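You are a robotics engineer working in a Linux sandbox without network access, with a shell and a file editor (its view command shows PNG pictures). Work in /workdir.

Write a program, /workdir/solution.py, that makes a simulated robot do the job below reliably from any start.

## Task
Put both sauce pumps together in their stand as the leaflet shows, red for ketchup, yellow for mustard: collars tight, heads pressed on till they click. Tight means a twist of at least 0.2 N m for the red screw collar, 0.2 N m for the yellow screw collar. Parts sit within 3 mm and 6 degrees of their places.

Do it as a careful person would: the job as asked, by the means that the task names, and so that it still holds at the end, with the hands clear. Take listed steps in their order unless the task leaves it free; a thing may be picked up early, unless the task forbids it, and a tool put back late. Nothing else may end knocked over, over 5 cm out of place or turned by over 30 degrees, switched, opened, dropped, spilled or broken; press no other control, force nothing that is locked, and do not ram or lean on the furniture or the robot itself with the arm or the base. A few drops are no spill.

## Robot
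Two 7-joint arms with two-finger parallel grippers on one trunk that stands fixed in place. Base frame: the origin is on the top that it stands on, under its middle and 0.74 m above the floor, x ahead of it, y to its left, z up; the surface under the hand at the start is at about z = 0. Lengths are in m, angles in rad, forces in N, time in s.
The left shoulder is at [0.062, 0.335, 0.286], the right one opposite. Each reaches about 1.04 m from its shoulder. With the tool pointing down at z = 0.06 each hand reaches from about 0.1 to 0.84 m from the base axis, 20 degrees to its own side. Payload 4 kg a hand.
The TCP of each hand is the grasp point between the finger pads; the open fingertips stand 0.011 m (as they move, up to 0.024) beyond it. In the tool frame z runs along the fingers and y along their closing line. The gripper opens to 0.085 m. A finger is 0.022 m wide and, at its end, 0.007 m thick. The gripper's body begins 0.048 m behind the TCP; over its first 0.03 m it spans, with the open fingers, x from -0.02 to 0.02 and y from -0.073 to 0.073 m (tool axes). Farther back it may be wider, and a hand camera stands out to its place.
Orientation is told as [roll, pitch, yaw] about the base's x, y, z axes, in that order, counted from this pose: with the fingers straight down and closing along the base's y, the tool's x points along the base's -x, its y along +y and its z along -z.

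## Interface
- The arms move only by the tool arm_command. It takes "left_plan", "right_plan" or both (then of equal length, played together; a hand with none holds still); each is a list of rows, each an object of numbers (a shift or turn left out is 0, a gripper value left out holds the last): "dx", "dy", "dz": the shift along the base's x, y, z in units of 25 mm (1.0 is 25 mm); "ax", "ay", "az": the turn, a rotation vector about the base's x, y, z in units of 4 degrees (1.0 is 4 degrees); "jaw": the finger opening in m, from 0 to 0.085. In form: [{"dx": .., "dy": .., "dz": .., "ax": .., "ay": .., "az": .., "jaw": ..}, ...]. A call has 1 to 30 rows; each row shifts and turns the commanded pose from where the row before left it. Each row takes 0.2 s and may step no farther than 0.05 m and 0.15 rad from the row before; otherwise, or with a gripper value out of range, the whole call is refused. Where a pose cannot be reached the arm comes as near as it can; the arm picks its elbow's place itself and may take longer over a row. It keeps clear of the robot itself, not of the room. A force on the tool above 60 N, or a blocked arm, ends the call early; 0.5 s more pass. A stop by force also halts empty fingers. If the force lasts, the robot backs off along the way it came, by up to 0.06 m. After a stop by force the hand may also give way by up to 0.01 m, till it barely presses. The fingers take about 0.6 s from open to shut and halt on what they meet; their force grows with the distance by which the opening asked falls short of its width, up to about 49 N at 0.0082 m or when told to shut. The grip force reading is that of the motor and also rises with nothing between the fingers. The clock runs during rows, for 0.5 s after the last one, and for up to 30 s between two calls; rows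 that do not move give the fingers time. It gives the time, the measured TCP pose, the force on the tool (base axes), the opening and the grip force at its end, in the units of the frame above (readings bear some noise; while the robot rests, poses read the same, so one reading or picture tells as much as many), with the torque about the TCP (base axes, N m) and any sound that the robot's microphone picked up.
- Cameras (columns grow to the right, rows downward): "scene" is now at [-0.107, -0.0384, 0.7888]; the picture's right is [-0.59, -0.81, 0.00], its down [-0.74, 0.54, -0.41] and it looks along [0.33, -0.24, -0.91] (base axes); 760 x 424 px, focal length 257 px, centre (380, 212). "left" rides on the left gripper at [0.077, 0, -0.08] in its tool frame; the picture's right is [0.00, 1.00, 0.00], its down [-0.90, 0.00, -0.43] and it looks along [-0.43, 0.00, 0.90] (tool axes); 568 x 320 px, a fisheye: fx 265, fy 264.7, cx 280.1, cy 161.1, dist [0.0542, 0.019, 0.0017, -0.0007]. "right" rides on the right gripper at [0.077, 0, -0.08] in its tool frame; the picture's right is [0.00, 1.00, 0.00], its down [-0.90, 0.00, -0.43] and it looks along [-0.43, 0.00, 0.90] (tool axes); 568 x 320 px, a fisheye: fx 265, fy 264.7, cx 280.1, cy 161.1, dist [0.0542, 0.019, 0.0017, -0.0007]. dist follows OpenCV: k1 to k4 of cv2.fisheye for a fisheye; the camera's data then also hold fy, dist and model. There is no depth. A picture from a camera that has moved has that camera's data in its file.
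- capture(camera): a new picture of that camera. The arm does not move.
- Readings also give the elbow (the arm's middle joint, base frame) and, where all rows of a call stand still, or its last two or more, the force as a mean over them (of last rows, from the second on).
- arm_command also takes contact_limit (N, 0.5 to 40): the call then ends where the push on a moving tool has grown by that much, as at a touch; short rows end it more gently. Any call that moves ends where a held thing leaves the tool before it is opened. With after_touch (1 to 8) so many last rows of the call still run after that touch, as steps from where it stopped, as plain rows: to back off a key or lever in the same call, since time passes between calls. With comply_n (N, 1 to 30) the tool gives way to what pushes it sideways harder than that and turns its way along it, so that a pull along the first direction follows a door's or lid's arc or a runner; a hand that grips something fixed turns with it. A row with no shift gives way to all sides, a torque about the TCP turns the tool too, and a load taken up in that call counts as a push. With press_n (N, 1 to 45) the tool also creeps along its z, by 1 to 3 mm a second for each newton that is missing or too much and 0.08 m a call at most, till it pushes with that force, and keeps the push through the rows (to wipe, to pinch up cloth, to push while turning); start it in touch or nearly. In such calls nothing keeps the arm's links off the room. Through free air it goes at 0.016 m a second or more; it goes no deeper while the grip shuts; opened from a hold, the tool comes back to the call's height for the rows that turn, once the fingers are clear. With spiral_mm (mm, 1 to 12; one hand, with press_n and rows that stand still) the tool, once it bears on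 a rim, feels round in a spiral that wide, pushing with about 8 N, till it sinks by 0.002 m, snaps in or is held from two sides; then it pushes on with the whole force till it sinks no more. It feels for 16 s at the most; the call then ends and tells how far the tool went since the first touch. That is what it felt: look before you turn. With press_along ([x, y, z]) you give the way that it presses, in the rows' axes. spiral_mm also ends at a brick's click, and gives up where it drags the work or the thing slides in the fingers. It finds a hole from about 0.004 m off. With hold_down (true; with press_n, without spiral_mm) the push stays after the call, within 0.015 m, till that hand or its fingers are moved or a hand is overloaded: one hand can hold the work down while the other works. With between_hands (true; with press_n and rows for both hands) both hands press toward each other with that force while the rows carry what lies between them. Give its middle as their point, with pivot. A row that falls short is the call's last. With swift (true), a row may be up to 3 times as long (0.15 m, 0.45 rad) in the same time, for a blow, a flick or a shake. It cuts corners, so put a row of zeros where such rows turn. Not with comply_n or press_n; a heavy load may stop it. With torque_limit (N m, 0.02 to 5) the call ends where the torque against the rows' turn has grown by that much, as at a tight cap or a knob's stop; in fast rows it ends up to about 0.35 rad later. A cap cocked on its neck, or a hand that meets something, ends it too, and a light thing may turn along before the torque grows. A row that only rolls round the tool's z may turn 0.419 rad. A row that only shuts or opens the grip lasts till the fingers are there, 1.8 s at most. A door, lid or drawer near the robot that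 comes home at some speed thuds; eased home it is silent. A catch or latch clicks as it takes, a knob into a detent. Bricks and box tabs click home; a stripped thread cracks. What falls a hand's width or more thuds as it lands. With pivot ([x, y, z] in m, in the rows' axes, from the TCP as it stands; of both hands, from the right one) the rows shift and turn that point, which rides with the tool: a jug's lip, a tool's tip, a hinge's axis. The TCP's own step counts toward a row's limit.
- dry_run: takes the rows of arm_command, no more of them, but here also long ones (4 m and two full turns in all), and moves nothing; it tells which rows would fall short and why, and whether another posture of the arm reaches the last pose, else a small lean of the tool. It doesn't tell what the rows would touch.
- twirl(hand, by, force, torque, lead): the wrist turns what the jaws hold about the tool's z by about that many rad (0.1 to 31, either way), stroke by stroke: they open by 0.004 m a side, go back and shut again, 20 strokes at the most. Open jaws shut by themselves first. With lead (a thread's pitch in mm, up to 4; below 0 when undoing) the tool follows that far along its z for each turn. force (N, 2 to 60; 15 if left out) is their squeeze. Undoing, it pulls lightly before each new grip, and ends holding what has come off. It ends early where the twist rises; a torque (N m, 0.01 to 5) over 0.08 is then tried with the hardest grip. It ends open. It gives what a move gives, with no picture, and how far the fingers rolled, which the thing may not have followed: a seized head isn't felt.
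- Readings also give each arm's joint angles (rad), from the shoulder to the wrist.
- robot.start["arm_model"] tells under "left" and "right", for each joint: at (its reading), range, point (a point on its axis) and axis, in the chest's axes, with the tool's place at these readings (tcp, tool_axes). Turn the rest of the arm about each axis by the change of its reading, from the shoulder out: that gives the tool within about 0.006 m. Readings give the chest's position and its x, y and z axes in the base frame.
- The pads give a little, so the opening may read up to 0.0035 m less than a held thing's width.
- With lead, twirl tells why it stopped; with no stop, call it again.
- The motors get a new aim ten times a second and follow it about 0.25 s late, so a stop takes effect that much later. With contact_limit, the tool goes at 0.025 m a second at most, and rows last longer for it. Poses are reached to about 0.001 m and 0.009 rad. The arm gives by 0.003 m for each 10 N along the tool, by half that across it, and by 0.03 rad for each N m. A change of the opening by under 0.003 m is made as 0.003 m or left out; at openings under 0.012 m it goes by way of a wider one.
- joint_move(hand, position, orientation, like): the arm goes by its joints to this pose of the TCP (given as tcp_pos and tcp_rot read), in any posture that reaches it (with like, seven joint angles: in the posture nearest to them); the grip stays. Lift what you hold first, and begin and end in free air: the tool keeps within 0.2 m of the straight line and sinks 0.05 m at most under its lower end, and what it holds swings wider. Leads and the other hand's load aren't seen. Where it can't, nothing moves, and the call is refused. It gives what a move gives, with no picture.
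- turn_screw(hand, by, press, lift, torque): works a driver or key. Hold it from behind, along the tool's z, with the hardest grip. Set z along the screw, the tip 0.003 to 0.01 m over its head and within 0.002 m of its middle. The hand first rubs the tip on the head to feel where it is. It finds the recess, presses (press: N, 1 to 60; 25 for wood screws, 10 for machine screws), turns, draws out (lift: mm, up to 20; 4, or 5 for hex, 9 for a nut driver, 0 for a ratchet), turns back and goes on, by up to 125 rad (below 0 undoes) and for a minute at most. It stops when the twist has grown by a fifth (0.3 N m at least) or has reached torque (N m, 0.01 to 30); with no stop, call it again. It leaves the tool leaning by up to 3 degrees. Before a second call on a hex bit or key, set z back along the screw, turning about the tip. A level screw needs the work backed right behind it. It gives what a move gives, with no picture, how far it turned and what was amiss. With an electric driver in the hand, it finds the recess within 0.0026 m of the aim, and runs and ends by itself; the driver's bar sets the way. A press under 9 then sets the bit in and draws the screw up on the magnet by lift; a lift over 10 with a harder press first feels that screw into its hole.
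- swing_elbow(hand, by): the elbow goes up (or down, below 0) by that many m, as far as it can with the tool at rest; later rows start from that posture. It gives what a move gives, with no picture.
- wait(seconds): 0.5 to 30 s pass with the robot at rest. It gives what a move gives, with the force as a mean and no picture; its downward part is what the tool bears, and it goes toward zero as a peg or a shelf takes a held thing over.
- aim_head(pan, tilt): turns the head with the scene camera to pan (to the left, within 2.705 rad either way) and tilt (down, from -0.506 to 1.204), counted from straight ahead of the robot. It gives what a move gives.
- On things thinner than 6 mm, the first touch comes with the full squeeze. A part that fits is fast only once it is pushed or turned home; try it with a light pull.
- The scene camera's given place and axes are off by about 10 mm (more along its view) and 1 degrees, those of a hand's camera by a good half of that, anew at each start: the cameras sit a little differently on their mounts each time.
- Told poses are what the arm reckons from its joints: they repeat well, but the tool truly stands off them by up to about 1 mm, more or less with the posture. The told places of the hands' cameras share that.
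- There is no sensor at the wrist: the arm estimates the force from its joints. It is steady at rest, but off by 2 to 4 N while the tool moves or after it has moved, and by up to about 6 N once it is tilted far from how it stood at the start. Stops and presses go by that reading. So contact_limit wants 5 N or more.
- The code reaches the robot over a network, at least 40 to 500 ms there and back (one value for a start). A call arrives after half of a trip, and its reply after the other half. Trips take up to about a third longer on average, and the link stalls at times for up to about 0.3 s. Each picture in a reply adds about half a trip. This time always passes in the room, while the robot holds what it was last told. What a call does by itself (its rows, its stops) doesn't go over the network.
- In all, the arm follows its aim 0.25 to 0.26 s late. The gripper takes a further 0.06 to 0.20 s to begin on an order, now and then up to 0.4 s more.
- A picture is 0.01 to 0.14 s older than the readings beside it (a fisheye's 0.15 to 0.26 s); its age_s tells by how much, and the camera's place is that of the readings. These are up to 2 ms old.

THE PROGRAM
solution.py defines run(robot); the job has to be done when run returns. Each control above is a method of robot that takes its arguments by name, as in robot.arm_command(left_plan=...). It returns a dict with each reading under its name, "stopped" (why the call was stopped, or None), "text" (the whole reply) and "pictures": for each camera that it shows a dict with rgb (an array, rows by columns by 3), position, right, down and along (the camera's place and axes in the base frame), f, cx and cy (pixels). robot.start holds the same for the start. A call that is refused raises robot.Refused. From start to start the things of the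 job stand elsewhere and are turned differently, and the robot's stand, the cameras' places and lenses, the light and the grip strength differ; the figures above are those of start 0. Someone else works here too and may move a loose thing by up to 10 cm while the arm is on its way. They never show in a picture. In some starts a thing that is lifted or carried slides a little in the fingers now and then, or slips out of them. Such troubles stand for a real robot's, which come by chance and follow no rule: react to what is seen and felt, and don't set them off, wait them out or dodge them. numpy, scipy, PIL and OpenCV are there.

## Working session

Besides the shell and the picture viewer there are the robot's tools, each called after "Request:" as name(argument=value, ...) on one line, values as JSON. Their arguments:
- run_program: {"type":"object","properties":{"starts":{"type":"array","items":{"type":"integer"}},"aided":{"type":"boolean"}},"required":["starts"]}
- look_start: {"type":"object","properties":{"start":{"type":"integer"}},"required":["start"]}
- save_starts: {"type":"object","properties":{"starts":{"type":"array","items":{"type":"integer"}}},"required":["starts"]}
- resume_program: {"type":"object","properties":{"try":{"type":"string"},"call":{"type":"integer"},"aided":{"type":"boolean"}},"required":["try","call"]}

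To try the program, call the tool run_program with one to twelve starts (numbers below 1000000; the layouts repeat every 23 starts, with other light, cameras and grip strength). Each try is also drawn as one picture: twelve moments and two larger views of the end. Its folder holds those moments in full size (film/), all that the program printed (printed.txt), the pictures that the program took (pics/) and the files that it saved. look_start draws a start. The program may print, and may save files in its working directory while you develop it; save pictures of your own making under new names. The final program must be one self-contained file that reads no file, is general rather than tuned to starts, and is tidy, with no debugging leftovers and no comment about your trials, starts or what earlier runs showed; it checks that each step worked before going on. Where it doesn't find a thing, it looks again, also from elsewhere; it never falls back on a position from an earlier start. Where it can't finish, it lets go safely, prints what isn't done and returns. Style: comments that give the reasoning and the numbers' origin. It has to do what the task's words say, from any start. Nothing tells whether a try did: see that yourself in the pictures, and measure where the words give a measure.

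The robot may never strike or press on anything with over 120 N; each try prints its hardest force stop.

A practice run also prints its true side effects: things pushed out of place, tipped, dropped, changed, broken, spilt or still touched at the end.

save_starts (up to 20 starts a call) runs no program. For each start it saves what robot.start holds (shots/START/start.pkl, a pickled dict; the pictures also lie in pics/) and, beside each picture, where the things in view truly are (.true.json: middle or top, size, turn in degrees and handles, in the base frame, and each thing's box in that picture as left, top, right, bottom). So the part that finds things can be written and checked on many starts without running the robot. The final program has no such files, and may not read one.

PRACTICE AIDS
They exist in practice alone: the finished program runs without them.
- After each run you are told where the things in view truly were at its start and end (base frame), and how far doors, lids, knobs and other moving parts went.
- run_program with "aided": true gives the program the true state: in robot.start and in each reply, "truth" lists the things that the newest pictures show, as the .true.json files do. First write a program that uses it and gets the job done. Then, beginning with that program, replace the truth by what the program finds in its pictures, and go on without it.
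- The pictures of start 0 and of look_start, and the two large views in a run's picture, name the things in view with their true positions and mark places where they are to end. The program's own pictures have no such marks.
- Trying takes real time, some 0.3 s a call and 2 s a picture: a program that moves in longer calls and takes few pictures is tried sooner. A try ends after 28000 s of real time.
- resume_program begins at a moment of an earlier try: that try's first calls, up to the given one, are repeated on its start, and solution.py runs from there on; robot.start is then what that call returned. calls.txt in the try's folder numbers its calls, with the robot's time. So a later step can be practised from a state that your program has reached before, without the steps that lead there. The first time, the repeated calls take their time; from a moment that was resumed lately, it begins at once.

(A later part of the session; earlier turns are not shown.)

```bash
cd /workdir && cat src/00_head.py src/10_solids.py src/20_view.py src/30_things.py src/35_parts.py
```

```text
"""Assemble two sauce pumps in their stand."""
import contextlib
import copy
import functools
import itertools

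import cv2
import numpy as np
from scipy import ndimage
from scipy.spatial import Delaunay, cKDTree
from scipy.spatial.transform import Rotation

MM = 1e-3
DEG = np.pi / 180
EX, EY, EZ = np.eye(3)
TOOL_DOWN = np.diag([-1.0, 1.0, -1.0])  # the tool's axes at roll = pitch = yaw = 0
HANDS = ("left", "right")


# ---------------------------------------------------------------- small maths

def unit(v):
    v = np.asarray(v, float)
    return v / (np.linalg.norm(v, axis=-1, keepdims=True) + 1e-12)


def turn(vector):
    return Rotation.from_rotvec(vector).as_matrix()


def turn_vector(matrix):
    return Rotation.from_matrix(matrix).as_rotvec()


def turn_onto(a, b):
    """The smallest rotation that takes direction a to direction b."""
    axis = np.cross(a, b)
    if np.linalg.norm(axis) < 1e-9:
        axis = np.cross(a, [0.6, 0.8, 0.0] if abs(a[2]) > 0.5 else EZ)
    return turn(unit(axis) * np.arccos(np.clip(unit(a) @ unit(b), -1, 1)))


def roll_pitch_yaw(R):
    """Angles about the base's x, y and z; the roll makes up for whatever yaw is taken at a right-angled pitch."""
    yaw = np.arctan2(R[1, 0], R[0, 0])
    R = turn(-yaw * EZ) @ R
    return [float(np.arctan2(-R[1, 2], R[1, 1])), float(np.arctan2(-R[2, 0], R[0, 0])), float(yaw)]


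def orthonormal(matrix):
    u, _, vt = np.linalg.svd(matrix)
    return u @ vt


class Pose:
    """A rigid placement: origin p and axes (the columns of R)."""

    def __init__(self, p=(0, 0, 0), R=None):
        self.p = np.array(p, float)
        self.R = np.eye(3) if R is None else np.array(R, float)

    @staticmethod
    def flat(x, y, z=0.0, yaw=0.0):
        return Pose((x, y, z), turn(EZ * yaw))

    def __call__(self, points):
        return np.asarray(points, float) @ self.R.T + self.p

    def __matmul__(self, other):
        return Pose(self(other.p), self.R @ other.R)

    def local(self, points):
        return (np.asarray(points, float) - self.p) @ self.R

    def inverse(self):
        return Pose(-self.p @ self.R, self.R.T)

    def shifted(self, by):
        return Pose(self.p + by, self.R)

    def turned(self, vector, about=None):
        about = self.p if about is None else about
        R = turn(vector)
        return Pose(about + R @ (self.p - about), R @ self.R)

    def towards(self, other, share):
        R = turn(share * turn_vector(other.R @ self.R.T)) @ self.R
        return Pose(self.p + share * (other.p - self.p), R)

    def apart(self, other):
        """Distance and angle to another pose."""
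        return np.linalg.norm(other.p - self.p), np.linalg.norm(turn_vector(other.R @ self.R.T))

    @property
    def axis(self):
        return self.R[:, 2]

    @property
    def tilt(self):
        return np.arccos(np.clip(self.R[2, 2], -1, 1))

    @property
    def yaw(self):
        return np.arctan2(self.R[1, 0] - self.R[0, 1], self.R[0, 0] + self.R[1, 1])


# ---------------------------------------------------------------- solids

class Solid:
    """A prism along its z with half widths a, b and corner radius r; a = b = r is a cylinder.

    `hole` is a solid cut out of it. `rims` names the outlines that show as edges in a
    picture: t(op), b(ottom), s(ides), or o for the outline of a sphere.
    """

    def __init__(self, a, b, r, z0, z1, at=None, hole=None, rims="tbs"):
        self.a, self.b, self.r, self.z0, self.z1 = a, b, r, z0, z1
        self.at, self.hole, self.rims = at or Pose(), hole, rims
        self.round = r >= max(a, b)

    def _distance(self, q):
        dx, dy = np.abs(q[..., 0]) - self.a + self.r, np.abs(q[..., 1]) - self.b + self.r
        side = np.hypot(dx.clip(0), dy.clip(0)) + np.maximum(dx, dy).clip(None, 0) - self.r
        dz = np.maximum(self.z0 - q[..., 2], q[..., 2] - self.z1)
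        return np.hypot(side.clip(0), dz.clip(0)) + np.maximum(side, dz).clip(None, 0)

    def distance(self, points):
        """Signed distance to the material; an open hole is taken to run on beyond its mouth."""
        q = self.at.local(points)
        d = self._distance(q)
        if self.hole:
            h = self.hole
            bore = Solid(h.a, h.b, h.r, h.z0 - (h.z0 <= self.z0), h.z1 + (h.z1 >= self.z1))
            inside = -bore._distance(q)
            d = np.where((d > 0) & (inside > 0), np.hypot(d, inside), np.maximum(d, inside))
        return d

    def _span(self, q, d):
        """Where the rays q + t d enter and leave the prism."""
        d = np.where(np.abs(d) < 1e-9, 1e-9, d)
        t0 = (np.array([-self.a, -self.b, self.z0]) - q) / d
        t1 = (np.array([self.a, self.b, self.z1]) - q) / d
        enter, leave = np.minimum(t0, t1).max(-1), np.maximum(t0, t1).min(-1)
        if self.round:
            dd = d[..., 0] ** 2 + d[..., 1] ** 2
            mid = -(q[..., 0] * d[..., 0] + q[..., 1] * d[..., 1]) / dd
            half = np.sqrt((mid ** 2 - (q[..., 0] ** 2 + q[..., 1] ** 2 - self.a ** 2) / dd).clip(0))
            enter, leave = np.maximum(enter, mid - half), np.minimum(leave, mid + half)
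        return enter, leave

    def crossed(self, points, eye):
        """The length of material on the way from each point to the eye."""
        q = self.at.local(points)
        d = self.at.local(eye) - q
        far = np.linalg.norm(d, axis=-1)
        d = d / far[..., None]
        enter, leave = self._span(q, d)
        enter, leave = enter.clip(0), np.minimum(leave, far)
        length = (leave - enter).clip(0) * (self.rims != "o")
        if self.hole:
            h0, h1 = self.hole._span(q, d)
            length = length - (np.minimum(leave, h1) - np.maximum(enter, h0)).clip(0)
        return length

    @functools.lru_cache(maxsize=None)
    def outline(self, step):
        """Points round the cross-section, about `step` apart, and their outward normals, both at z = 0."""
        points, normals = [], []
        a, b = self.a - self.r, self.b - self.r
        for k, (sx, sy) in enumerate(((1, 1), (-1, 1), (-1, -1), (1, -1))):
            n = max(int(1.57 * self.r / step + 0.5), 3 * self.round)
            angle = (k + (np.arange(n) + 0.5) / max(n, 1)) * np.pi / 2
            arc = np.outer(np.cos(angle), EX) + np.outer(np.sin(angle), EY)
            points.append([sx * a, sy * b, 0] + self.r * arc)
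            normals.append(arc)
            n = int(2 * (b if k % 2 else a) / step + 0.37)
            normal, half = (sx * EX, b * EY) if k % 2 else (sy * EY, a * EX)
            points.append(normal * [self.a, self.b, 0] + np.outer((2 * np.arange(n) + 1) / max(n, 1) - 1, half))
            normals.append(np.tile(normal, (n, 1)))
        return np.vstack(points), np.vstack(normals)

    def skin(self, step):
        """Points spread over the outer wall."""
        heights = np.linspace(self.z0, self.z1, int((self.z1 - self.z0) / step) + 2)
        return self.at(np.vstack([self.outline(step)[0] + z * EZ for z in heights]))

    def edges(self, eye, step, is_hole=False):
        """What shows as an edge from the eye: points, tangents, outward normals and whether an end face lies inside."""
        eye = self.at.local(eye)
        ring, normal = self.outline(step)
        around, normal = np.cross(EZ, normal), -normal if is_hole else normal
        found = [(np.zeros((0, 3)), EZ, EZ, False)]
        if "o" in self.rims:
            middle = EZ * (self.z0 + self.z1) / 2
            face = turn_onto(EZ, unit(eye - middle)).T
            found.append((middle + ring @ face, around @ face, normal @ face, False))
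        if "t" in self.rims:
            found.append((ring + self.z1 * EZ, around, normal, eye[2] > self.z1))
        if "b" in self.rims:
            found.append((ring + self.z0 * EZ, around, normal, False))
        if "s" in self.rims:
            n = int((self.z1 - self.z0) / step + 0.37)
            line = np.outer(self.z0 + (self.z1 - self.z0) * (np.arange(n) + 0.5) / max(n, 1), EZ)
            found += [(foot + line, EZ, outward, False) for foot, outward in self._side_lines(eye * [1, 1, 0])]
        found = [(p, np.broadcast_to(t, p.shape), np.broadcast_to(n, p.shape), np.full(len(p), lit))
                 for p, t, n, lit in found]
        if self.hole:
            found.append(self.hole.edges(eye, step, True))
        points, tangents, normals, lit = map(np.concatenate, zip(*found))
        return self.at(points), tangents @ self.at.R.T, normals @ self.at.R.T, lit

    def _side_lines(self, eye):
        """The upright edges: sharp corners, or where the line of sight grazes a rounded one."""
        for sign in np.array([[1, 1, 0], [-1, 1, 0], [-1, -1, 0], [1, -1, 0]]):
            centre = sign * [self.a - self.r, self.b - self.r, 0]
            away = eye - centre
            if self.r == 0:
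                yield centre, unit(sign)
            elif np.linalg.norm(away) > self.r:
                for side in (-1, 1):
                    angle = np.arctan2(away[1], away[0]) + side * np.arccos(self.r / np.linalg.norm(away))
                    normal = np.array([np.cos(angle), np.sin(angle), 0])
                    if (normal * sign)[:2].min() > 0:
                        yield centre + self.r * normal, normal


def box(w, d, z0, z1, r=0.0, x=0.0, y=0.0, **more):
    """A box of width w and depth d, all in mm."""
    return Solid(w / 2 * MM, d / 2 * MM, r * MM, z0 * MM, z1 * MM, Pose((x * MM, y * MM, 0)), **more)


def cylinder(diameter, z0, z1, **more):
    return box(diameter, diameter, z0, z1, diameter / 2, **more)


def rod(diameter, start, end):
    way = np.subtract(end, start)
    solid = cylinder(diameter, 0, np.linalg.norm(way), rims="s")
    solid.at = Pose(np.multiply(start, MM), turn_onto(EZ, unit(way)))
    return solid


# ---------------------------------------------------------------- pictures

class Camera:
    """What is learnt about a camera: how it truly sits, relative to its told pose, and its colour cast."""

    def __init__(self, name):
        self.name, self.mount, self.gains = name, Pose(), np.ones(3, np.float32)


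class View:
    """A picture with its camera, and the robot's bulk at that moment as spheres (rows of x, y, z, radius)."""

    def __init__(self, picture, camera, bulk):
        self.camera, self.rgb, self.bulk = camera, np.asarray(picture["rgb"], np.uint8), bulk
        axes = np.array([picture["right"], picture["down"], picture["along"]]).T
        self.told = Pose(picture["position"], orthonormal(axes))
        self.focal = np.array([picture["f"], picture.get("fy", picture["f"])])
        self.centre = np.array([picture["cx"], picture["cy"]])
        self.fisheye = picture["dist"] if picture.get("model") == "fisheye" else None
        self.size = np.array(self.rgb.shape[1::-1])
        self.develop()

    def develop(self):
        """Apply what is known of the camera, and mask what the robot hides."""
        self.pose = self.told @ self.camera.mount
        self.smooth = cv2.GaussianBlur(self.rgb * self.camera.gains, (0, 0), 0.6)
        self.grey, self.masks = self.smooth.mean(2), {}
        self.free = np.ones(self.rgb.shape[:2], np.float32)
        q = self.pose.local(self.bulk[:, :3])
        far = np.linalg.norm(q, axis=1)
        ahead = (q[:, 2] > 0.2 * far) & (far > 1.3 * self.bulk[:, 3])
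        radii = 1.1 * self.focal[0] * np.arcsin(self.bulk[ahead, 3] / far[ahead]) + 2  # a fisheye widens them
        for pixel, radius in zip(self.project(self.bulk[ahead, :3]).round().astype(int).tolist(), radii):
            cv2.circle(self.free, pixel, int(radius), 0, -1)

    def _stretch(self, angle):
        k, a2 = self.fisheye, angle * angle
        return 1 + a2 * (k[0] + a2 * (k[1] + a2 * (k[2] + a2 * k[3])))

    def project(self, points):
        q = self.pose.local(points)
        if self.fisheye is None:
            return q[..., :2] / q[..., 2:].clip(1e-3) * self.focal + self.centre
        off = np.hypot(q[..., 0], q[..., 1]) + 1e-12
        angle = np.arctan2(off, q[..., 2]).clip(0, 1.6)
        return q[..., :2] * (angle * self._stretch(angle) / off)[..., None] * self.focal + self.centre

    def rays(self, pixels):
        m = (np.asarray(pixels, float) - self.centre) / self.focal
        off = np.linalg.norm(m, axis=-1) + 1e-12
        angle = np.arctan(off)
        if self.fisheye is not None:
            for _ in range(12):
                angle = off / self._stretch(angle)
        return np.concatenate([m * (np.sin(angle) / off)[..., None], np.cos(angle)[..., None]], -1) @ self.pose.R.T

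    def on_level(self, pixels, z):
        """Where the rays of these pixels meet the level z."""
        d = self.rays(pixels)
        return self.pose.p + d * ((z - self.pose.p[2]) / d[..., 2].clip(None, -1e-3))[..., None]

    def glitter(self):
        """A coil of wire has no outline, but its light and dark alternate: steps and single lines drop out of this."""
        wide, narrow = (cv2.getStructuringElement(cv2.MORPH_ELLIPSE, (size, size)) for size in (7, 5))
        swing = cv2.morphologyEx(self.grey, cv2.MORPH_CLOSE, wide) - cv2.morphologyEx(self.grey, cv2.MORPH_OPEN, wide)
        swing = cv2.morphologyEx(swing, cv2.MORPH_OPEN, narrow)
        return np.dstack([cv2.GaussianBlur(100 * np.tanh(swing / 25), (0, 0), 0.8)] * 3)

    def coloured(self, colour):
        if colour not in self.masks:
            mask = self.glitter[..., 0] / 100 if colour == "wire" else has_colour(self.smooth, colour)
            self.masks[colour] = mask.astype(np.float32)
        return self.masks[colour]

    def faces(self, thing):
        """Whether a thing may be in the picture."""
        q = self.pose.local(thing.middle)
        border = 1.3 * self.focal[0] * thing.kind.radius / np.linalg.norm(q)
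        return q[2] > 0 and (np.abs(self.project(thing.middle) - self.size / 2) < self.size / 2 + border).all()

    def pixel_size(self, point):
        return np.linalg.norm(point - self.pose.p) / self.focal[0]

    def shows(self, pixels, border=3):
        inside = ((pixels >= border) & (pixels <= self.size - 1 - border)).all(-1)
        return inside & (sample(self.free, pixels) > 0.99)


def sample(image, pixels):
    """Bilinear look-up of an array of pixel positions."""
    flat = np.asarray(pixels, np.float32).reshape(-1, 2)
    n, width = len(flat), 1024  # cv2.remap takes maps with sides under 32768
    flat = np.concatenate([flat, np.zeros((-n % width or width, 2), np.float32)]).reshape(-1, width, 2)
    values = cv2.remap(image, flat, None, cv2.INTER_LINEAR, borderMode=cv2.BORDER_REPLICATE)
    return values.reshape(-1, *image.shape[2:])[:n].reshape(*np.shape(pixels)[:-1], *image.shape[2:])



# ---------------------------------------------------------------- the things of the job

class Kind:
    """A shape. `symmetry` is how often it repeats in a turn about its z (0: it is round).

    `lying` lists the turns (rotation vectors in degrees) to its other stable poses; `marks` are coloured patches.
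    """

    def __init__(self, name, solids, symmetry=1, lying=(), marks=()):
        self.name, self.solids, self.symmetry, self.marks = name, solids, symmetry, marks
        self.skin = np.vstack([solid.skin(max(0.006, (solid.a + solid.b) / 8)) for solid in solids])
        self.core = np.array([solid.at((solid.z0 + solid.z1) / 2 * EZ) for solid in solids])
        self.middle = (self.skin.min(0) + self.skin.max(0)) / 2
        self.radius = np.linalg.norm(self.skin - self.middle, axis=1).max() + 0.005
        self.height = self.skin[:, 2].max()
        self.rests = [Pose(-(R @ self.middle) * [1, 1, 0] - (self.skin @ R[2]).min() * EZ, R)
                      for R in turn(np.array([(0, 0, 0), *lying]) * DEG)]


class Thing:
    def __init__(self, kind, pose=None, colour=None):
        self.kind, self.pose, self.colour = kind, pose or Pose(), colour

    def __str__(self):
        return f"{self.colour} {self.kind.name}" if self.colour in SAUCES else self.kind.name

    def at(self, pose):
        return Thing(self.kind, pose, self.colour)

    @property
    def middle(self):
        return self.pose(self.kind.middle)

    @property
    def marks(self):
        return [mark.at(self.pose @ mark.pose) for mark in self.kind.marks]

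    @property
    def skin(self):
        return self.pose(self.kind.skin)

    @property
    def balls(self):
        return np.insert(self.skin, 3, 0.0, axis=1)

    def distance(self, points):
        q = self.pose.local(points)
        return np.min([solid.distance(q) for solid in self.kind.solids], 0)

    def crossed(self, points, eye):
        q, eye = self.pose.local(points), self.pose.local(eye)
        return sum(solid.crossed(q, eye) for solid in self.kind.solids)


def clearance(balls, things, floor=0.0, enough=0.06):
    """For each set of spheres (..., sphere, 4) the room to the counter and to the things, up to `enough`."""
    centres, radii = balls[..., :3], balls[..., 3]
    room = np.minimum(centres[..., 2] - radii - floor, enough)
    low, high = centres.reshape(-1, 3).min(0), centres.reshape(-1, 3).max(0)
    for thing in things:
        middle, reach = thing.middle, thing.kind.radius + enough
        if np.linalg.norm(middle - middle.clip(low, high)) < reach + radii.max():
            near = ((centres - middle) ** 2).sum(-1) < (reach + radii) ** 2
            room[near] = np.minimum(room[near], thing.distance(centres[near]) - radii[near])
    return room.min(-1)


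def carried(balls, p, R):
    """Spheres given in a moving frame, for each of its positions p and axes R."""
    centres = balls[:, :3] @ R.transpose(0, 2, 1) + p[:, None]
    return np.dstack([centres, np.tile(balls[:, 3], (len(p), 1))])


SAUCES = ("red", "yellow")

# The mast of the head camera stands at the origin and leans back.
MAST = Thing(Kind("mast", [cylinder(125, 0, 120), box(260, 80, 0, 900, x=-80)]))


def patch(colour, x, width, low, high, frame):
    """A coloured rectangle on the -y face of this frame; in mm."""
    return Thing(Kind("patch", [box(width, high - low, 0, 0.1, x=x, y=(low + high) / 2, rims="t")]),
                 frame @ Pose(R=turn(90 * DEG * EX)), colour)


# The shapes, in mm, as measured in close pictures. A part's frame has its foot at the origin and z up.
# The stand's x runs along the row of bays; its labels face -y, the red one on the bay at -x.
BAY_X = {"red": -52, "yellow": 52}
STAND = Kind("stand", [box(228, 138, 0, 6, rims="t"),
                       *(box(66, 118, 6, 60.3, x=x, hole=box(60.4, 112.4, 6, 60.3, rims="t")) for x in BAY_X.values()),
                       *(cylinder(10, 8.4, 8.6, x=x, y=y, rims="b") for x in (-103, 103) for y in (-58, 58))],
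             marks=[patch(colour, x, 60, 13, 51, Pose((0, -0.0595, 0))) for colour, x in BAY_X.items()])
JAR = Kind("jar", [box(58, 110, 0, 100, 6, hole=box(53, 105, 2, 100, 4, rims="t"))], 2)
LID = Kind("lid", [box(52, 104, 0, 6, 4, rims=""), box(58, 110, 6, 10, 5, hole=cylinder(28, 6, 10, rims=""), rims="t"),
                   cylinder(34, 10, 25, hole=cylinder(28, 10, 25, rims="t"), rims="ts")], 2)
BARREL = Kind("barrel", [cylinder(10, 0, 46, rims="s"), cylinder(18, 44, 51, rims=""),
                         cylinder(26, 51, 110, hole=cylinder(20, 66, 110, rims=""), rims="s"),
                         cylinder(34, 110, 113, hole=cylinder(20, 110, 113, rims="t"), rims="t")], 0, [(86, 0, 0)])
BALL = Kind("ball", [cylinder(12, 0, 12, rims="o")], 0)
SPRING = Kind("spring", [cylinder(18, 0, 40)], 0, [(90, 0, 0)])
PLUNGER = Kind("plunger", [cylinder(19, 1, 11), cylinder(10, 0, 66, rims="ts")], 0, [(94, 0, 0)])
COLLAR = Kind("collar", [cylinder(45, 0, 18), cylinder(19, 18, 24, hole=cylinder(11.4, 18, 24, rims="t"), rims="t")], 0)
HEAD = Kind("head", [cylinder(26, 0, 25, rims="bs"), cylinder(35, 25, 30, rims="t"),
                     rod(7, (0, -13, 19), (0, -69, 19)), rod(7, (0, -69, 19), (0, -76, 6))])
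PUMP = Kind("pump", [box(58, 110, 0, 104), cylinder(45, 104, 170)])  # the room that one takes before its head is on
# The two drying boards are mirror images: a socket for the barrel, one for the plunger, a peg, and the ball's tee.
BOARDS = [Kind("board", [box(160, 110, 0, 10, rims="t"),
                         box(28, 28, 10, 40, x=50 * side, y=25, hole=cylinder(10.4, 10, 40, rims="t")),
                         box(32, 32, 10, 22, x=-5 * side, y=25, hole=cylinder(20, 10, 22, rims="t")),
                         cylinder(11, 10, 25, x=-55 * side, y=25),
                         cylinder(10, 10, 22, x=50 * side, y=-30, rims="")]) for side in (1, -1)]
TEE, SOCKET = (50, -30, 21), (50, 25, 40)  # where the ball's foot rests, and the mouth of the barrel's socket
SHEET = box(420, 4, 0, 303)
SHEET.at = Pose((0, -0.0945, 0.002), turn(-30 * DEG * EX))
LEAFLET = Kind("leaflet", [SHEET, box(420, 193, 0, 4, rims=""), box(340, 100, 4, 140, y=40, rims="")],
               marks=[patch(colour, x, 29, 18, 71, SHEET.at @ Pose((0, -0.0025, 0)))
                      for colour, x in (("red", 101), ("yellow", 149.5))])  # the two lids in its view from above


def on_boards(spot, things):
    """The boards among the things, each with this spot of it."""
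    return [(thing, np.multiply(spot, (1 if thing.kind is BOARDS[0] else -1, 1, 1)))
            for thing in things if thing.kind in BOARDS]
```

```bash
cd /workdir && cat src/50_fit.py src/55_find.py
```

```text
# ---------------------------------------------------------------- fitting shapes to the edges in pictures

CHROMA = {"red": np.array([1.0, -1.0, 0.0]), "yellow": np.array([0.3, 0.7, -1.0]), "blue": np.array([-3.0, 1.0, 2.0])}


def has_colour(rgb, colour):
    """Ratios of the channels, which hold in light and in shade."""
    r, g, b = np.moveaxis(np.asarray(rgb, np.float32) + 4, -1, 0)
    if colour == "red":
        return (r > 1.35 * g) & (g < 1.35 * b) & (r > g + 14)
    if colour == "yellow":
        return (g > 1.27 * b) & (r > 0.95 * g) & (r < 1.5 * g) & (g > b + 14)
    if colour == "blue":
        return (b > 1.08 * r) & (g > 1.05 * r) & (b < 1.15 * g)  # the board is a pale blue
    return ~(has_colour(rgb, "red") | has_colour(rgb, "yellow"))


def visible_edges(thing, view, others):
    """A thing's edge points that the view shows: points, pixels, outward picture normals, and two flags.

    `lit`: an end face lies inside the edge. `inner`: 2 where the thing itself lies outside it, too; 1 where another
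    of its colour may.
    """
    eye, size = view.pose.p, view.pixel_size(thing.middle)
    step = MM * round(min(max(2.5 * size, thing.kind.radius / 25), 0.012) / MM + 0.5)
    found = [solid.edges(thing.pose.local(eye), step) for solid in thing.kind.solids]
    points, tangents, normals, lit = map(np.concatenate, zip(*found))
    points, tangents, normals = thing.pose(points), tangents @ thing.pose.R.T, normals @ thing.pose.R.T
    pixels = view.project(points)
    keep = np.flatnonzero(view.shows(pixels))
    if len(keep):
        sight = unit(thing.middle - eye)
        for other in [thing, *others]:
            offset = other.middle - eye
            if np.linalg.norm(np.cross(offset, sight)) < other.kind.radius + 1.5 * thing.kind.radius:
                keep = keep[other.crossed(points[keep], eye) < 0.0004]
    points, pixels = points[keep], pixels[keep]
    across = unit(view.project(points + 1e-4 * tangents[keep]) - pixels)[:, ::-1] * [-1, 1]
    across *= np.sign(((view.project(points + 1e-3 * normals[keep]) - pixels) * across).sum(1) + 1e-9)[:, None]
    beyond = eye + 2 * view.rays(pixels + 1.5 * across)
    inner = 2 * (thing.crossed(beyond, eye) > 0)
    for other in others:
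        if other.colour == thing.colour in SAUCES and np.linalg.norm(other.middle - thing.middle) < 0.12:
            inner = np.maximum(inner, other.crossed(beyond, eye) > 0)
    return points, pixels, across, lit[keep], inner


def find_edges(view, colour, pixels, across, lit, inner, reach):
    """Search up to `reach` pixels along each normal. Returns the offset of the edge and its clarity, 0 to 1."""
    offsets = np.arange(-reach - 2.5, reach + 2.6, 0.5)
    along = across[:, ::-1] * [-1, 1]
    line = pixels[:, None] + offsets[:, None] * across[:, None]
    image = view.glitter if colour == "wire" else view.smooth
    left, right = sample(image, line + along[:, None]), sample(image, line - along[:, None])
    profile = (left + right) / 2
    fall = profile[:, 2:-4] - profile[:, 4:-2]  # inside less outside, a pixel apart
    strength = np.linalg.norm(fall, axis=2) / np.sqrt(3)
    allowed = has_colour(profile[:, :-6], colour)
    if colour in CHROMA:
        # A coloured outline is where the colour ends; shadows beside it have none.
        strength = np.where(inner[:, None], strength, (fall @ CHROMA[colour]).clip(0) + 0.25 * strength)
        allowed &= has_colour(profile[:, 6:], colour) | (inner < 2)[:, None]
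    else:
        # The light comes from above, so the top of a thin wall is brighter than what lies beside it.
        allowed &= (fall.sum(2) > 0) | ~(lit | (colour == "wire"))[:, None]
    before, middle, after = strength[:, :-2], strength[:, 1:-1], strength[:, 2:]
    offsets = offsets[4:-4]
    merit = np.sqrt(middle) * np.exp(-(1.3 * offsets / reach) ** 2)
    merit *= (middle > before) & (middle >= after) & allowed[:, 1:-1]
    best = np.arange(len(pixels)), merit.argmax(1)
    before, middle, after = before[best], middle[best], after[best]
    sideways = np.linalg.norm((left - right)[:, 4:-4][best], axis=1) / np.sqrt(12)
    clarity = ((middle - 2.5) / 5).clip(0, 1) * (1.5 - 2 * sideways / (middle + 1e-6)).clip(0, 1) * (merit[best] > 0)
    return offsets[best[1]] + (0.25 * (before - after) / (before - 2 * middle + after - 1e-6)).clip(-0.3, 0.3), clarity


def match(thing, view, others, reach):
    """Edge points, how their picture offsets change as they shift, the offsets found, and their clarity."""
    found = [(np.zeros((0, 3)), np.zeros((0, 3)), np.zeros(0), np.zeros(0))]
    for piece in filter(view.faces, [thing, *thing.marks]):
        points, pixels, across, lit, inner = visible_edges(piece, view, others if piece is thing else [thing, *others])
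        if len(points):
            moves = view.project(points[:, None] + 1e-5 * np.eye(3)) - pixels[:, None]
            found.append((points, (moves * across[:, None]).sum(2) / 1e-5,
                          *find_edges(view, piece.colour, pixels, across, lit, inner, reach)))
    return map(np.concatenate, zip(*found))


def support(thing, views, others=()):
    """The share of a thing's visible edges that the pictures bear out, and the number of those edge points."""
    found = total = 0.0
    for view in views:
        _, _, offsets, clarity = match(thing, view, others, 2)
        slack = 0.8 + 0.0007 / view.pixel_size(thing.middle)  # the models are good to about 0.7 mm
        found, total = found + (clarity * np.exp(-(offsets / slack) ** 4)).sum(), total + len(offsets)
    return found / (total + 1), total


def spread(xy=0.0, z=0.0, tilt=0.0, yaw=0.0):
    """How far a pose may be off, in mm and degrees, as shifts and turns."""
    return np.array([xy * MM, xy * MM, z * MM, tilt * DEG, tilt * DEG, yaw * DEG]) + 1e-7


VIEW_SPREAD = spread(0.3, 0.3, 0.06, 0.06)  # a told pose is off by up to 1 mm, by posture


def fit(groups, views, others=(), reaches=(4, 2.5, 1.5, 1.5), mounts=None):
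    """Gauss-Newton on edge offsets. Moves each group of things, given as (things, spread[, frame]), as one body.

    With `mounts` (camera: spread) the cameras' mounts are fitted as well.
    """
    mounts = mounts or {}
    spreads = np.concatenate([group[1] for group in groups] + [VIEW_SPREAD] * len(views) + list(mounts.values()))
    blocks = np.arange(len(spreads)).reshape(-1, 6)
    moved = np.zeros(len(spreads))
    everything = [thing for group in groups for thing in group[0]] + list(others)
    for reach in reaches:
        normal, right = np.diag(spreads ** -2.0), -moved * spreads ** -2.0
        frames = [group[2] if len(group) > 2 else Pose(group[0][0].middle) for group in groups]
        for (g, group), (v, view) in itertools.product(enumerate(groups), enumerate(views)):
            for thing in group[0]:
                rest = [other for other in everything if other is not thing]
                points, gradient, offsets, clarity = match(thing, view, rest, reach)
                if not len(points):
                    continue
                by_thing, by_camera = (np.hstack([gradient @ f.R, np.cross(points - f.p, gradient) @ f.R])
                                       for f in (frames[g], view.pose))
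                columns, parts = [g, len(groups) + v], [by_thing, -by_camera]
                if view.camera in mounts:
                    columns.append(len(groups) + len(views) + list(mounts).index(view.camera))
                    parts.append(-by_camera)
                jacobian, index = np.hstack(parts), blocks[columns].ravel()
                jitter = moved[blocks[len(groups) + v]]
                weight = clarity / (1 + ((offsets + by_camera @ jitter) / (0.3 * reach)) ** 2)
                weight /= 1 + weight.sum() / 25  # the points of one edge err alike, so many tell little more than few
                weight *= (thing.colour != "wire") * 1.5 + 0.5  # an edge is good to 0.7 px, a coil's to twice that
                normal[np.ix_(index, index)] += jacobian.T @ (weight[:, None] * jacobian)
                right[index] += jacobian.T @ (weight * (offsets + by_camera @ jitter))
        step = spreads * np.linalg.solve(normal * np.outer(spreads, spreads), right * spreads)
        moved += step
        for group, frame, block in zip(groups, frames, step[blocks]):
            for thing in group[0]:
                thing.pose = thing.pose.turned(frame.R @ block[3:], frame.p).shifted(frame.R @ block[:3])
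        for camera, block in zip(mounts, step[blocks[len(groups) + len(views):]]):
            camera.mount = camera.mount @ Pose(block[:3], turn(block[3:]))
            for view in views:
                view.pose = view.told @ view.camera.mount


# ---------------------------------------------------------------- finding things

GRID = 0.0025  # about one and a half pixels of a survey picture
TILE = 4  # the lens is worked out once for so many cells each way


def unexplained(view, known):
    """1 where a picture shows neither the robot nor the edges and colours of things already known."""
    mask = cv2.erode(view.free, np.ones((5, 5)), borderValue=0)
    for thing in filter(view.faces, known):
        for piece in [thing, *thing.marks]:
            for pixel in visible_edges(piece, view, ())[1].round().astype(int).tolist():
                cv2.circle(mask, pixel, 3, 0, -1)
            if piece.colour in SAUCES or piece.kind in (LEAFLET, MAST.kind):
                for solid in piece.kind.solids:
                    points = piece.pose(solid.skin(0.02))
                    pixels = view.project(points[view.pose.local(points)[:, 2] > 0]).astype(np.int32)
                    if len(pixels):
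                        cv2.fillConvexPoly(mask, cv2.convexHull(pixels), 0)
    return mask


def balance(camera, views):
    """Find the colour cast. The steel counter is grey; the floor and the paper are warmer, the boards few."""
    points = np.mgrid[0.1:0.7:0.01, -0.4:0.4:0.01, 0:1].reshape(3, -1).T
    pixels = [(view, view.project(points)) for view in views if view.camera is camera]
    rgb = np.vstack([sample(view.smooth, at[view.shows(at)]) for view, at in pixels])
    logs = np.log(rgb[(rgb.min(1) > 60) & (rgb.max(1) < 245) & has_colour(rgb, None)])
    logs -= logs.mean(1, keepdims=True)
    cool = np.argsort(logs[:, 2] - logs[:, 0])[int(0.55 * len(logs)):int(0.8 * len(logs))]
    camera.gains = camera.gains * np.exp(-np.median(logs[cool], axis=0))


class Chart:
    """What several views say about level planes over a patch of the counter.

    A rim shows at the same place in all views only on the plane at its own height, so clutter at other
    heights (the floor, the leaflet's drawings) fades in the mean.
    """

    def __init__(self, views, low, high, known=(), blur=0.002):
        self.views, self.low, self.blur = views, np.array(low[:2]), blur
        self.shape = tuple(TILE * np.ceil((high[:2] - self.low) / GRID / TILE).astype(int)[::-1])
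        self.masks, self.layers = [unexplained(view, known) for view in views], {}

    def _sight(self, view, mask, level):
        """The part of the grid that a view sees steeply enough, its pixels, and how far each counts."""
        height = view.pose.p[2] - level * MM
        corners = (view.pose.p[:2] - self.low + 1.6 * abs(height) * np.array([[-1], [1]])) / GRID / TILE
        (x0, y0), (x1, y1) = corners.clip([[0], [1]], np.array(self.shape[::-1]) // TILE - [[1], [0]]).astype(int)
        x1, y1 = max(x1, x0 + 1), max(y1, y0 + 1)
        cells = TILE * np.dstack(np.meshgrid(np.arange(x0, x1), np.arange(y0, y1))) + (TILE - 1) / 2
        points = np.insert(self.low + GRID * cells, 2, level * MM, axis=2)
        steep = height / np.linalg.norm(points - view.pose.p, axis=2)
        coarse = np.dstack([view.project(points), (5 * (steep - 0.55)).clip(0, 1)]).astype(np.float32)
        fine = cv2.resize(coarse, None, fx=TILE, fy=TILE)
        pixels = np.ascontiguousarray(fine[..., :2])
        weight = fine[..., 2] * cv2.remap(mask, pixels, None, cv2.INTER_LINEAR)
        return np.s_[TILE * y0:TILE * y1, TILE * x0:TILE * x1], pixels, weight

    def layer(self, what, level):
        """The share of views with a colour at each place. "edges" gives their direction, as cos and sin of twice it."""
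        if (what, level) not in self.layers:
            total, seen = np.zeros((2, *self.shape), np.float32), np.full(self.shape, 0.3, np.float32)
            for view, mask in zip(self.views, self.masks):
                part, pixels, weight = self._sight(view, mask, level)
                if what == "edges":
                    grey = cv2.remap(view.grey, pixels, None, cv2.INTER_LINEAR)
                    gx, gy = (cv2.Sobel(grey, -1, *order, scale=1 / 8) for order in ((1, 0), (0, 1)))
                    gain = weight / (gx * gx + gy * gy + 6 ** 2)  # a step of 12 grey levels counts half
                    values = gain * (gx * gx - gy * gy), gain * 2 * gx * gy
                else:
                    values = [weight * cv2.remap(view.coloured(what), pixels, None, cv2.INTER_LINEAR)]
                for plane, value in zip(total, values):
                    plane[part] += value
                seen[part] += weight
            self.layers[what, level] = [cv2.GaussianBlur(plane / seen, (0, 0), self.blur / GRID)
                                        for plane in total[:1 + (what == "edges")]]
        return self.layers[what, level]

    def score(self, probes, yaw):
        """How well a shape, given by points on its rims, fits at each place in this yaw."""
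        total, R = np.zeros(self.shape, np.float32), turn(yaw * EZ)
        for colour, point, normal in probes:
            (x, y, z), (nx, ny, _) = R @ point, R @ normal
            level = 4 * round(z / 0.004)
            if colour is None:
                terms = zip(self.layer("edges", level), (0, 0), (nx * nx - ny * ny, 2 * nx * ny))
            else:  # the colour is to be there inside the rim, and gone outside it
                side = 0.001 + 1.2 * self.blur
                terms = zip([self.layer(colour, level)[0]] * 2, (-side, side), (1, -1))
            for layer, side, weight in terms:
                i, j = round((y + side * ny) / GRID), round((x + side * nx) / GRID)
                into, out_of = (np.s_[max(-s * i, 0):self.shape[0] - max(s * i, 0),
                                      max(-s * j, 0):self.shape[1] - max(s * j, 0)] for s in (1, -1))
                cv2.scaleAdd(layer[out_of], weight / len(probes), total[into], total[into])
        return total

    def guesses(self, thing, rest, count):
        """The best places for a thing in one of its rest poses."""
        kind, probes = thing.kind, rim_probes(thing.at(rest))
        repeats = kind.symmetry if rest.tilt == 0 else 1
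        yaws = np.arange(0, 2 * np.pi / repeats, 2.5 * self.blur / min(kind.radius, 0.08)) if repeats else [0.0]
        best, best_yaw = np.zeros((2, *self.shape), np.float32)
        for yaw in yaws:
            score = self.score(probes, yaw)
            best_yaw[score > best], best = yaw, np.maximum(best, score)
        peaks = (best == ndimage.maximum_filter(best, int(kind.radius / GRID))) & (best > 0.35 * best.max())
        cells = np.argwhere(peaks)[np.argsort(-best[peaks])[:count]]
        return [thing.at(Pose.flat(*self.low + GRID * np.array([j, i]), 0, best_yaw[i, j]) @ rest) for i, j in cells]


def rim_probes(thing, most=60):
    """Level edges as seen from straight above: (colour, point, outward normal)."""
    probes, eye = [], thing.middle + 10 * EZ + [0.01, 0.003, 0]
    for piece in thing.marks if thing.kind is LEAFLET else [thing]:
        found = [solid.edges(piece.pose.local(eye), 0.004) for solid in piece.kind.solids]
        points, tangents, normals, _ = map(np.concatenate, zip(*found))
        points, tangents, normals = piece.pose(points), tangents @ piece.pose.R.T, normals @ piece.pose.R.T
        normals = unit(normals * [1, 1, 0])
        keep = (np.abs(tangents[:, 2]) < 0.9) & (piece.crossed(points + 1e-4 * normals, eye) < 0.0004)
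        if piece.colour in CHROMA:  # only the outline shows in a mask of the colour
            beside = points + 0.003 * normals
            keep &= (piece.crossed(beside, beside - 0.03 * EZ) == 0) & (piece.crossed(beside, eye) == 0)
        probes += [(piece.colour, point, normal) for point, normal in zip(points[keep], normals[keep])]
    return [probes[i] for i in np.unique(np.linspace(0, len(probes) - 1, most).round().astype(int))]


def ground(points, known):
    """The height of the plate or board under each point, or of the counter."""
    height = np.zeros(len(points))
    for thing in known:
        if thing.kind in (STAND, *BOARDS):
            plate = thing.kind.solids[0]
            height[plate.distance(thing.pose.local(points) * [1, 1, 0]) <= 0] = plate.z1
    return height


def tees(known):
    return [Pose(board.pose(spot * MM)) for board, spot in on_boards(TEE, known)]


def overlap(thing, known):
    """How deep a thing would stick in the others; below 0, the gap to the nearest."""
    near = [other for other in known
            if np.linalg.norm(other.middle - thing.middle) < other.kind.radius + thing.kind.radius]
    return -min([min(a.distance(b.skin).min(), a.distance(b.pose(b.kind.core)).min() - 0.005)
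                 for other in near for a, b in ((thing, other), (other, thing))], default=0.05)


def has_room(thing, known):
    """Whether a thing can be there at all. A collar's open skirt may hang over a plate's corner."""
    plates = [other for other in known if other.kind in (STAND, *BOARDS)]
    if any(other.kind is thing.kind and np.linalg.norm(other.middle - thing.middle) < thing.kind.solids[0].a
           for other in known):
        return False
    return overlap(thing, plates) < 0.008 and overlap(thing, [other for other in known if other not in plates]) < 0.004


def settled(thing, known):
    """The thing in its nearest rest pose, on what lies under it."""
    def lean(rest):
        if thing.kind.symmetry == 0:
            return abs(thing.pose.tilt - rest.tilt)
        return np.arccos(np.clip(np.abs(rest.R[2, :2]) @ np.abs(thing.pose.R[2, :2]) + rest.R[2, 2] * thing.pose.R[2, 2], -1, 1))

    rest, up = min(thing.kind.rests, key=lean), thing.pose.R[2]
    sideways = unit(up * [1, 1, 0]) if thing.kind.symmetry == 0 else np.sign(up) * np.abs(unit(rest.R[2] * [1, 1, 0]))
    up = np.sin(rest.tilt) * sideways + np.cos(rest.tilt) * EZ
    pose = thing.pose.turned(turn_vector(turn_onto(thing.pose.R @ up, EZ)), thing.middle)
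    skin = pose(thing.kind.skin)
    for tee in tees(known) if thing.kind is BALL else ():
        if np.linalg.norm((tee.p - pose.p)[:2]) < 0.007:
            return thing.at(pose.shifted((tee.p[2] - pose.p[2]) * EZ))
    return thing.at(pose.shifted(-(skin[:, 2] - ground(skin, known)).min() * EZ))


def measure(thing, views, known, reaches=(5, 4, 3, 2, 1.5)):
    """Fit a loose thing. It is taken to rest flat, unless the pictures clearly show it leaning on something.

    Returns the thing as fitted, the share of its edges that are borne out, and their number.
    """
    views = [view for view in views if view.faces(thing)]
    flat, free = settled(thing, known), thing.at(thing.pose)
    fit([([flat], spread(5, 0.1, 0.1, 8))], views, known, reaches)
    options = [(flat, *support(flat, views, known))]
    if overlap(free, known) > -0.012:
        fit([([free], spread(5, 2, 8, 8))], views, known, reaches)
        far, angle = free.pose.apart(settled(free, known).pose)
        if (far > 0.005 or angle > 3 * DEG) and overlap(free, known) > -0.004:
            options.append((free, *support(free, views, known)))
    return max(options, key=lambda option: option[1] + 0.02 * (option[0] is flat))


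def variants(guess, known):
    """A chart tells neither the ends of a long thing apart, nor whether a tall one leans on a bay's rim."""
    guess = settled(guess, known)
    yield guess
    if guess.kind in BOARDS:
        mirrored = Thing(BOARDS[guess.kind is BOARDS[0]], guess.pose, guess.colour)
        yield mirrored
        yield mirrored.at(guess.pose.turned(np.pi * EZ))
    if guess.kind in (STAND, *BOARDS) or guess.pose.tilt > 1 and guess.kind is not SPRING:
        yield guess.at(guess.pose.turned(np.pi * EZ, guess.middle))
    elif guess.kind in (BARREL, PLUNGER) and overlap(guess, [thing for thing in known if thing.kind is STAND]) > -0.01:
        for heading in np.arange(6) * 60 * DEG:
            yield guess.at(guess.pose.turned(turn(heading * EZ) @ EX * 18 * DEG, guess.pose(guess.kind.height * EZ)))


def identify(chart, wanted, known, count=1, likely=()):
    """Things like the wanted one that aren't known yet, the best first, as (support, thing).

    At the `likely` poses a faint sign of it is enough.
    """
    rests = wanted.kind.rests + [Pose(0.008 * EZ)] * (wanted.kind is BARREL)  # a barrel may stand on a plate
    guesses = [(guess, 0) for rest in rests for guess in chart.guesses(wanted, rest, count + 2)]
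    options = []
    for guess, bonus in guesses + [(wanted.at(pose), 0.25) for pose in likely]:
        for thing in variants(guess, known):
            if overlap(thing, known) < 0.009:
                thing, share, n = measure(thing, chart.views, known)
                options.append((share * n / (n + 10) + bonus, thing))
    found = []
    for share, thing in sorted(options, key=lambda option: -option[0]):
        if has_room(thing, [*known, *(other for _, other in found)]):
            found.append((share, thing))
    return found
```

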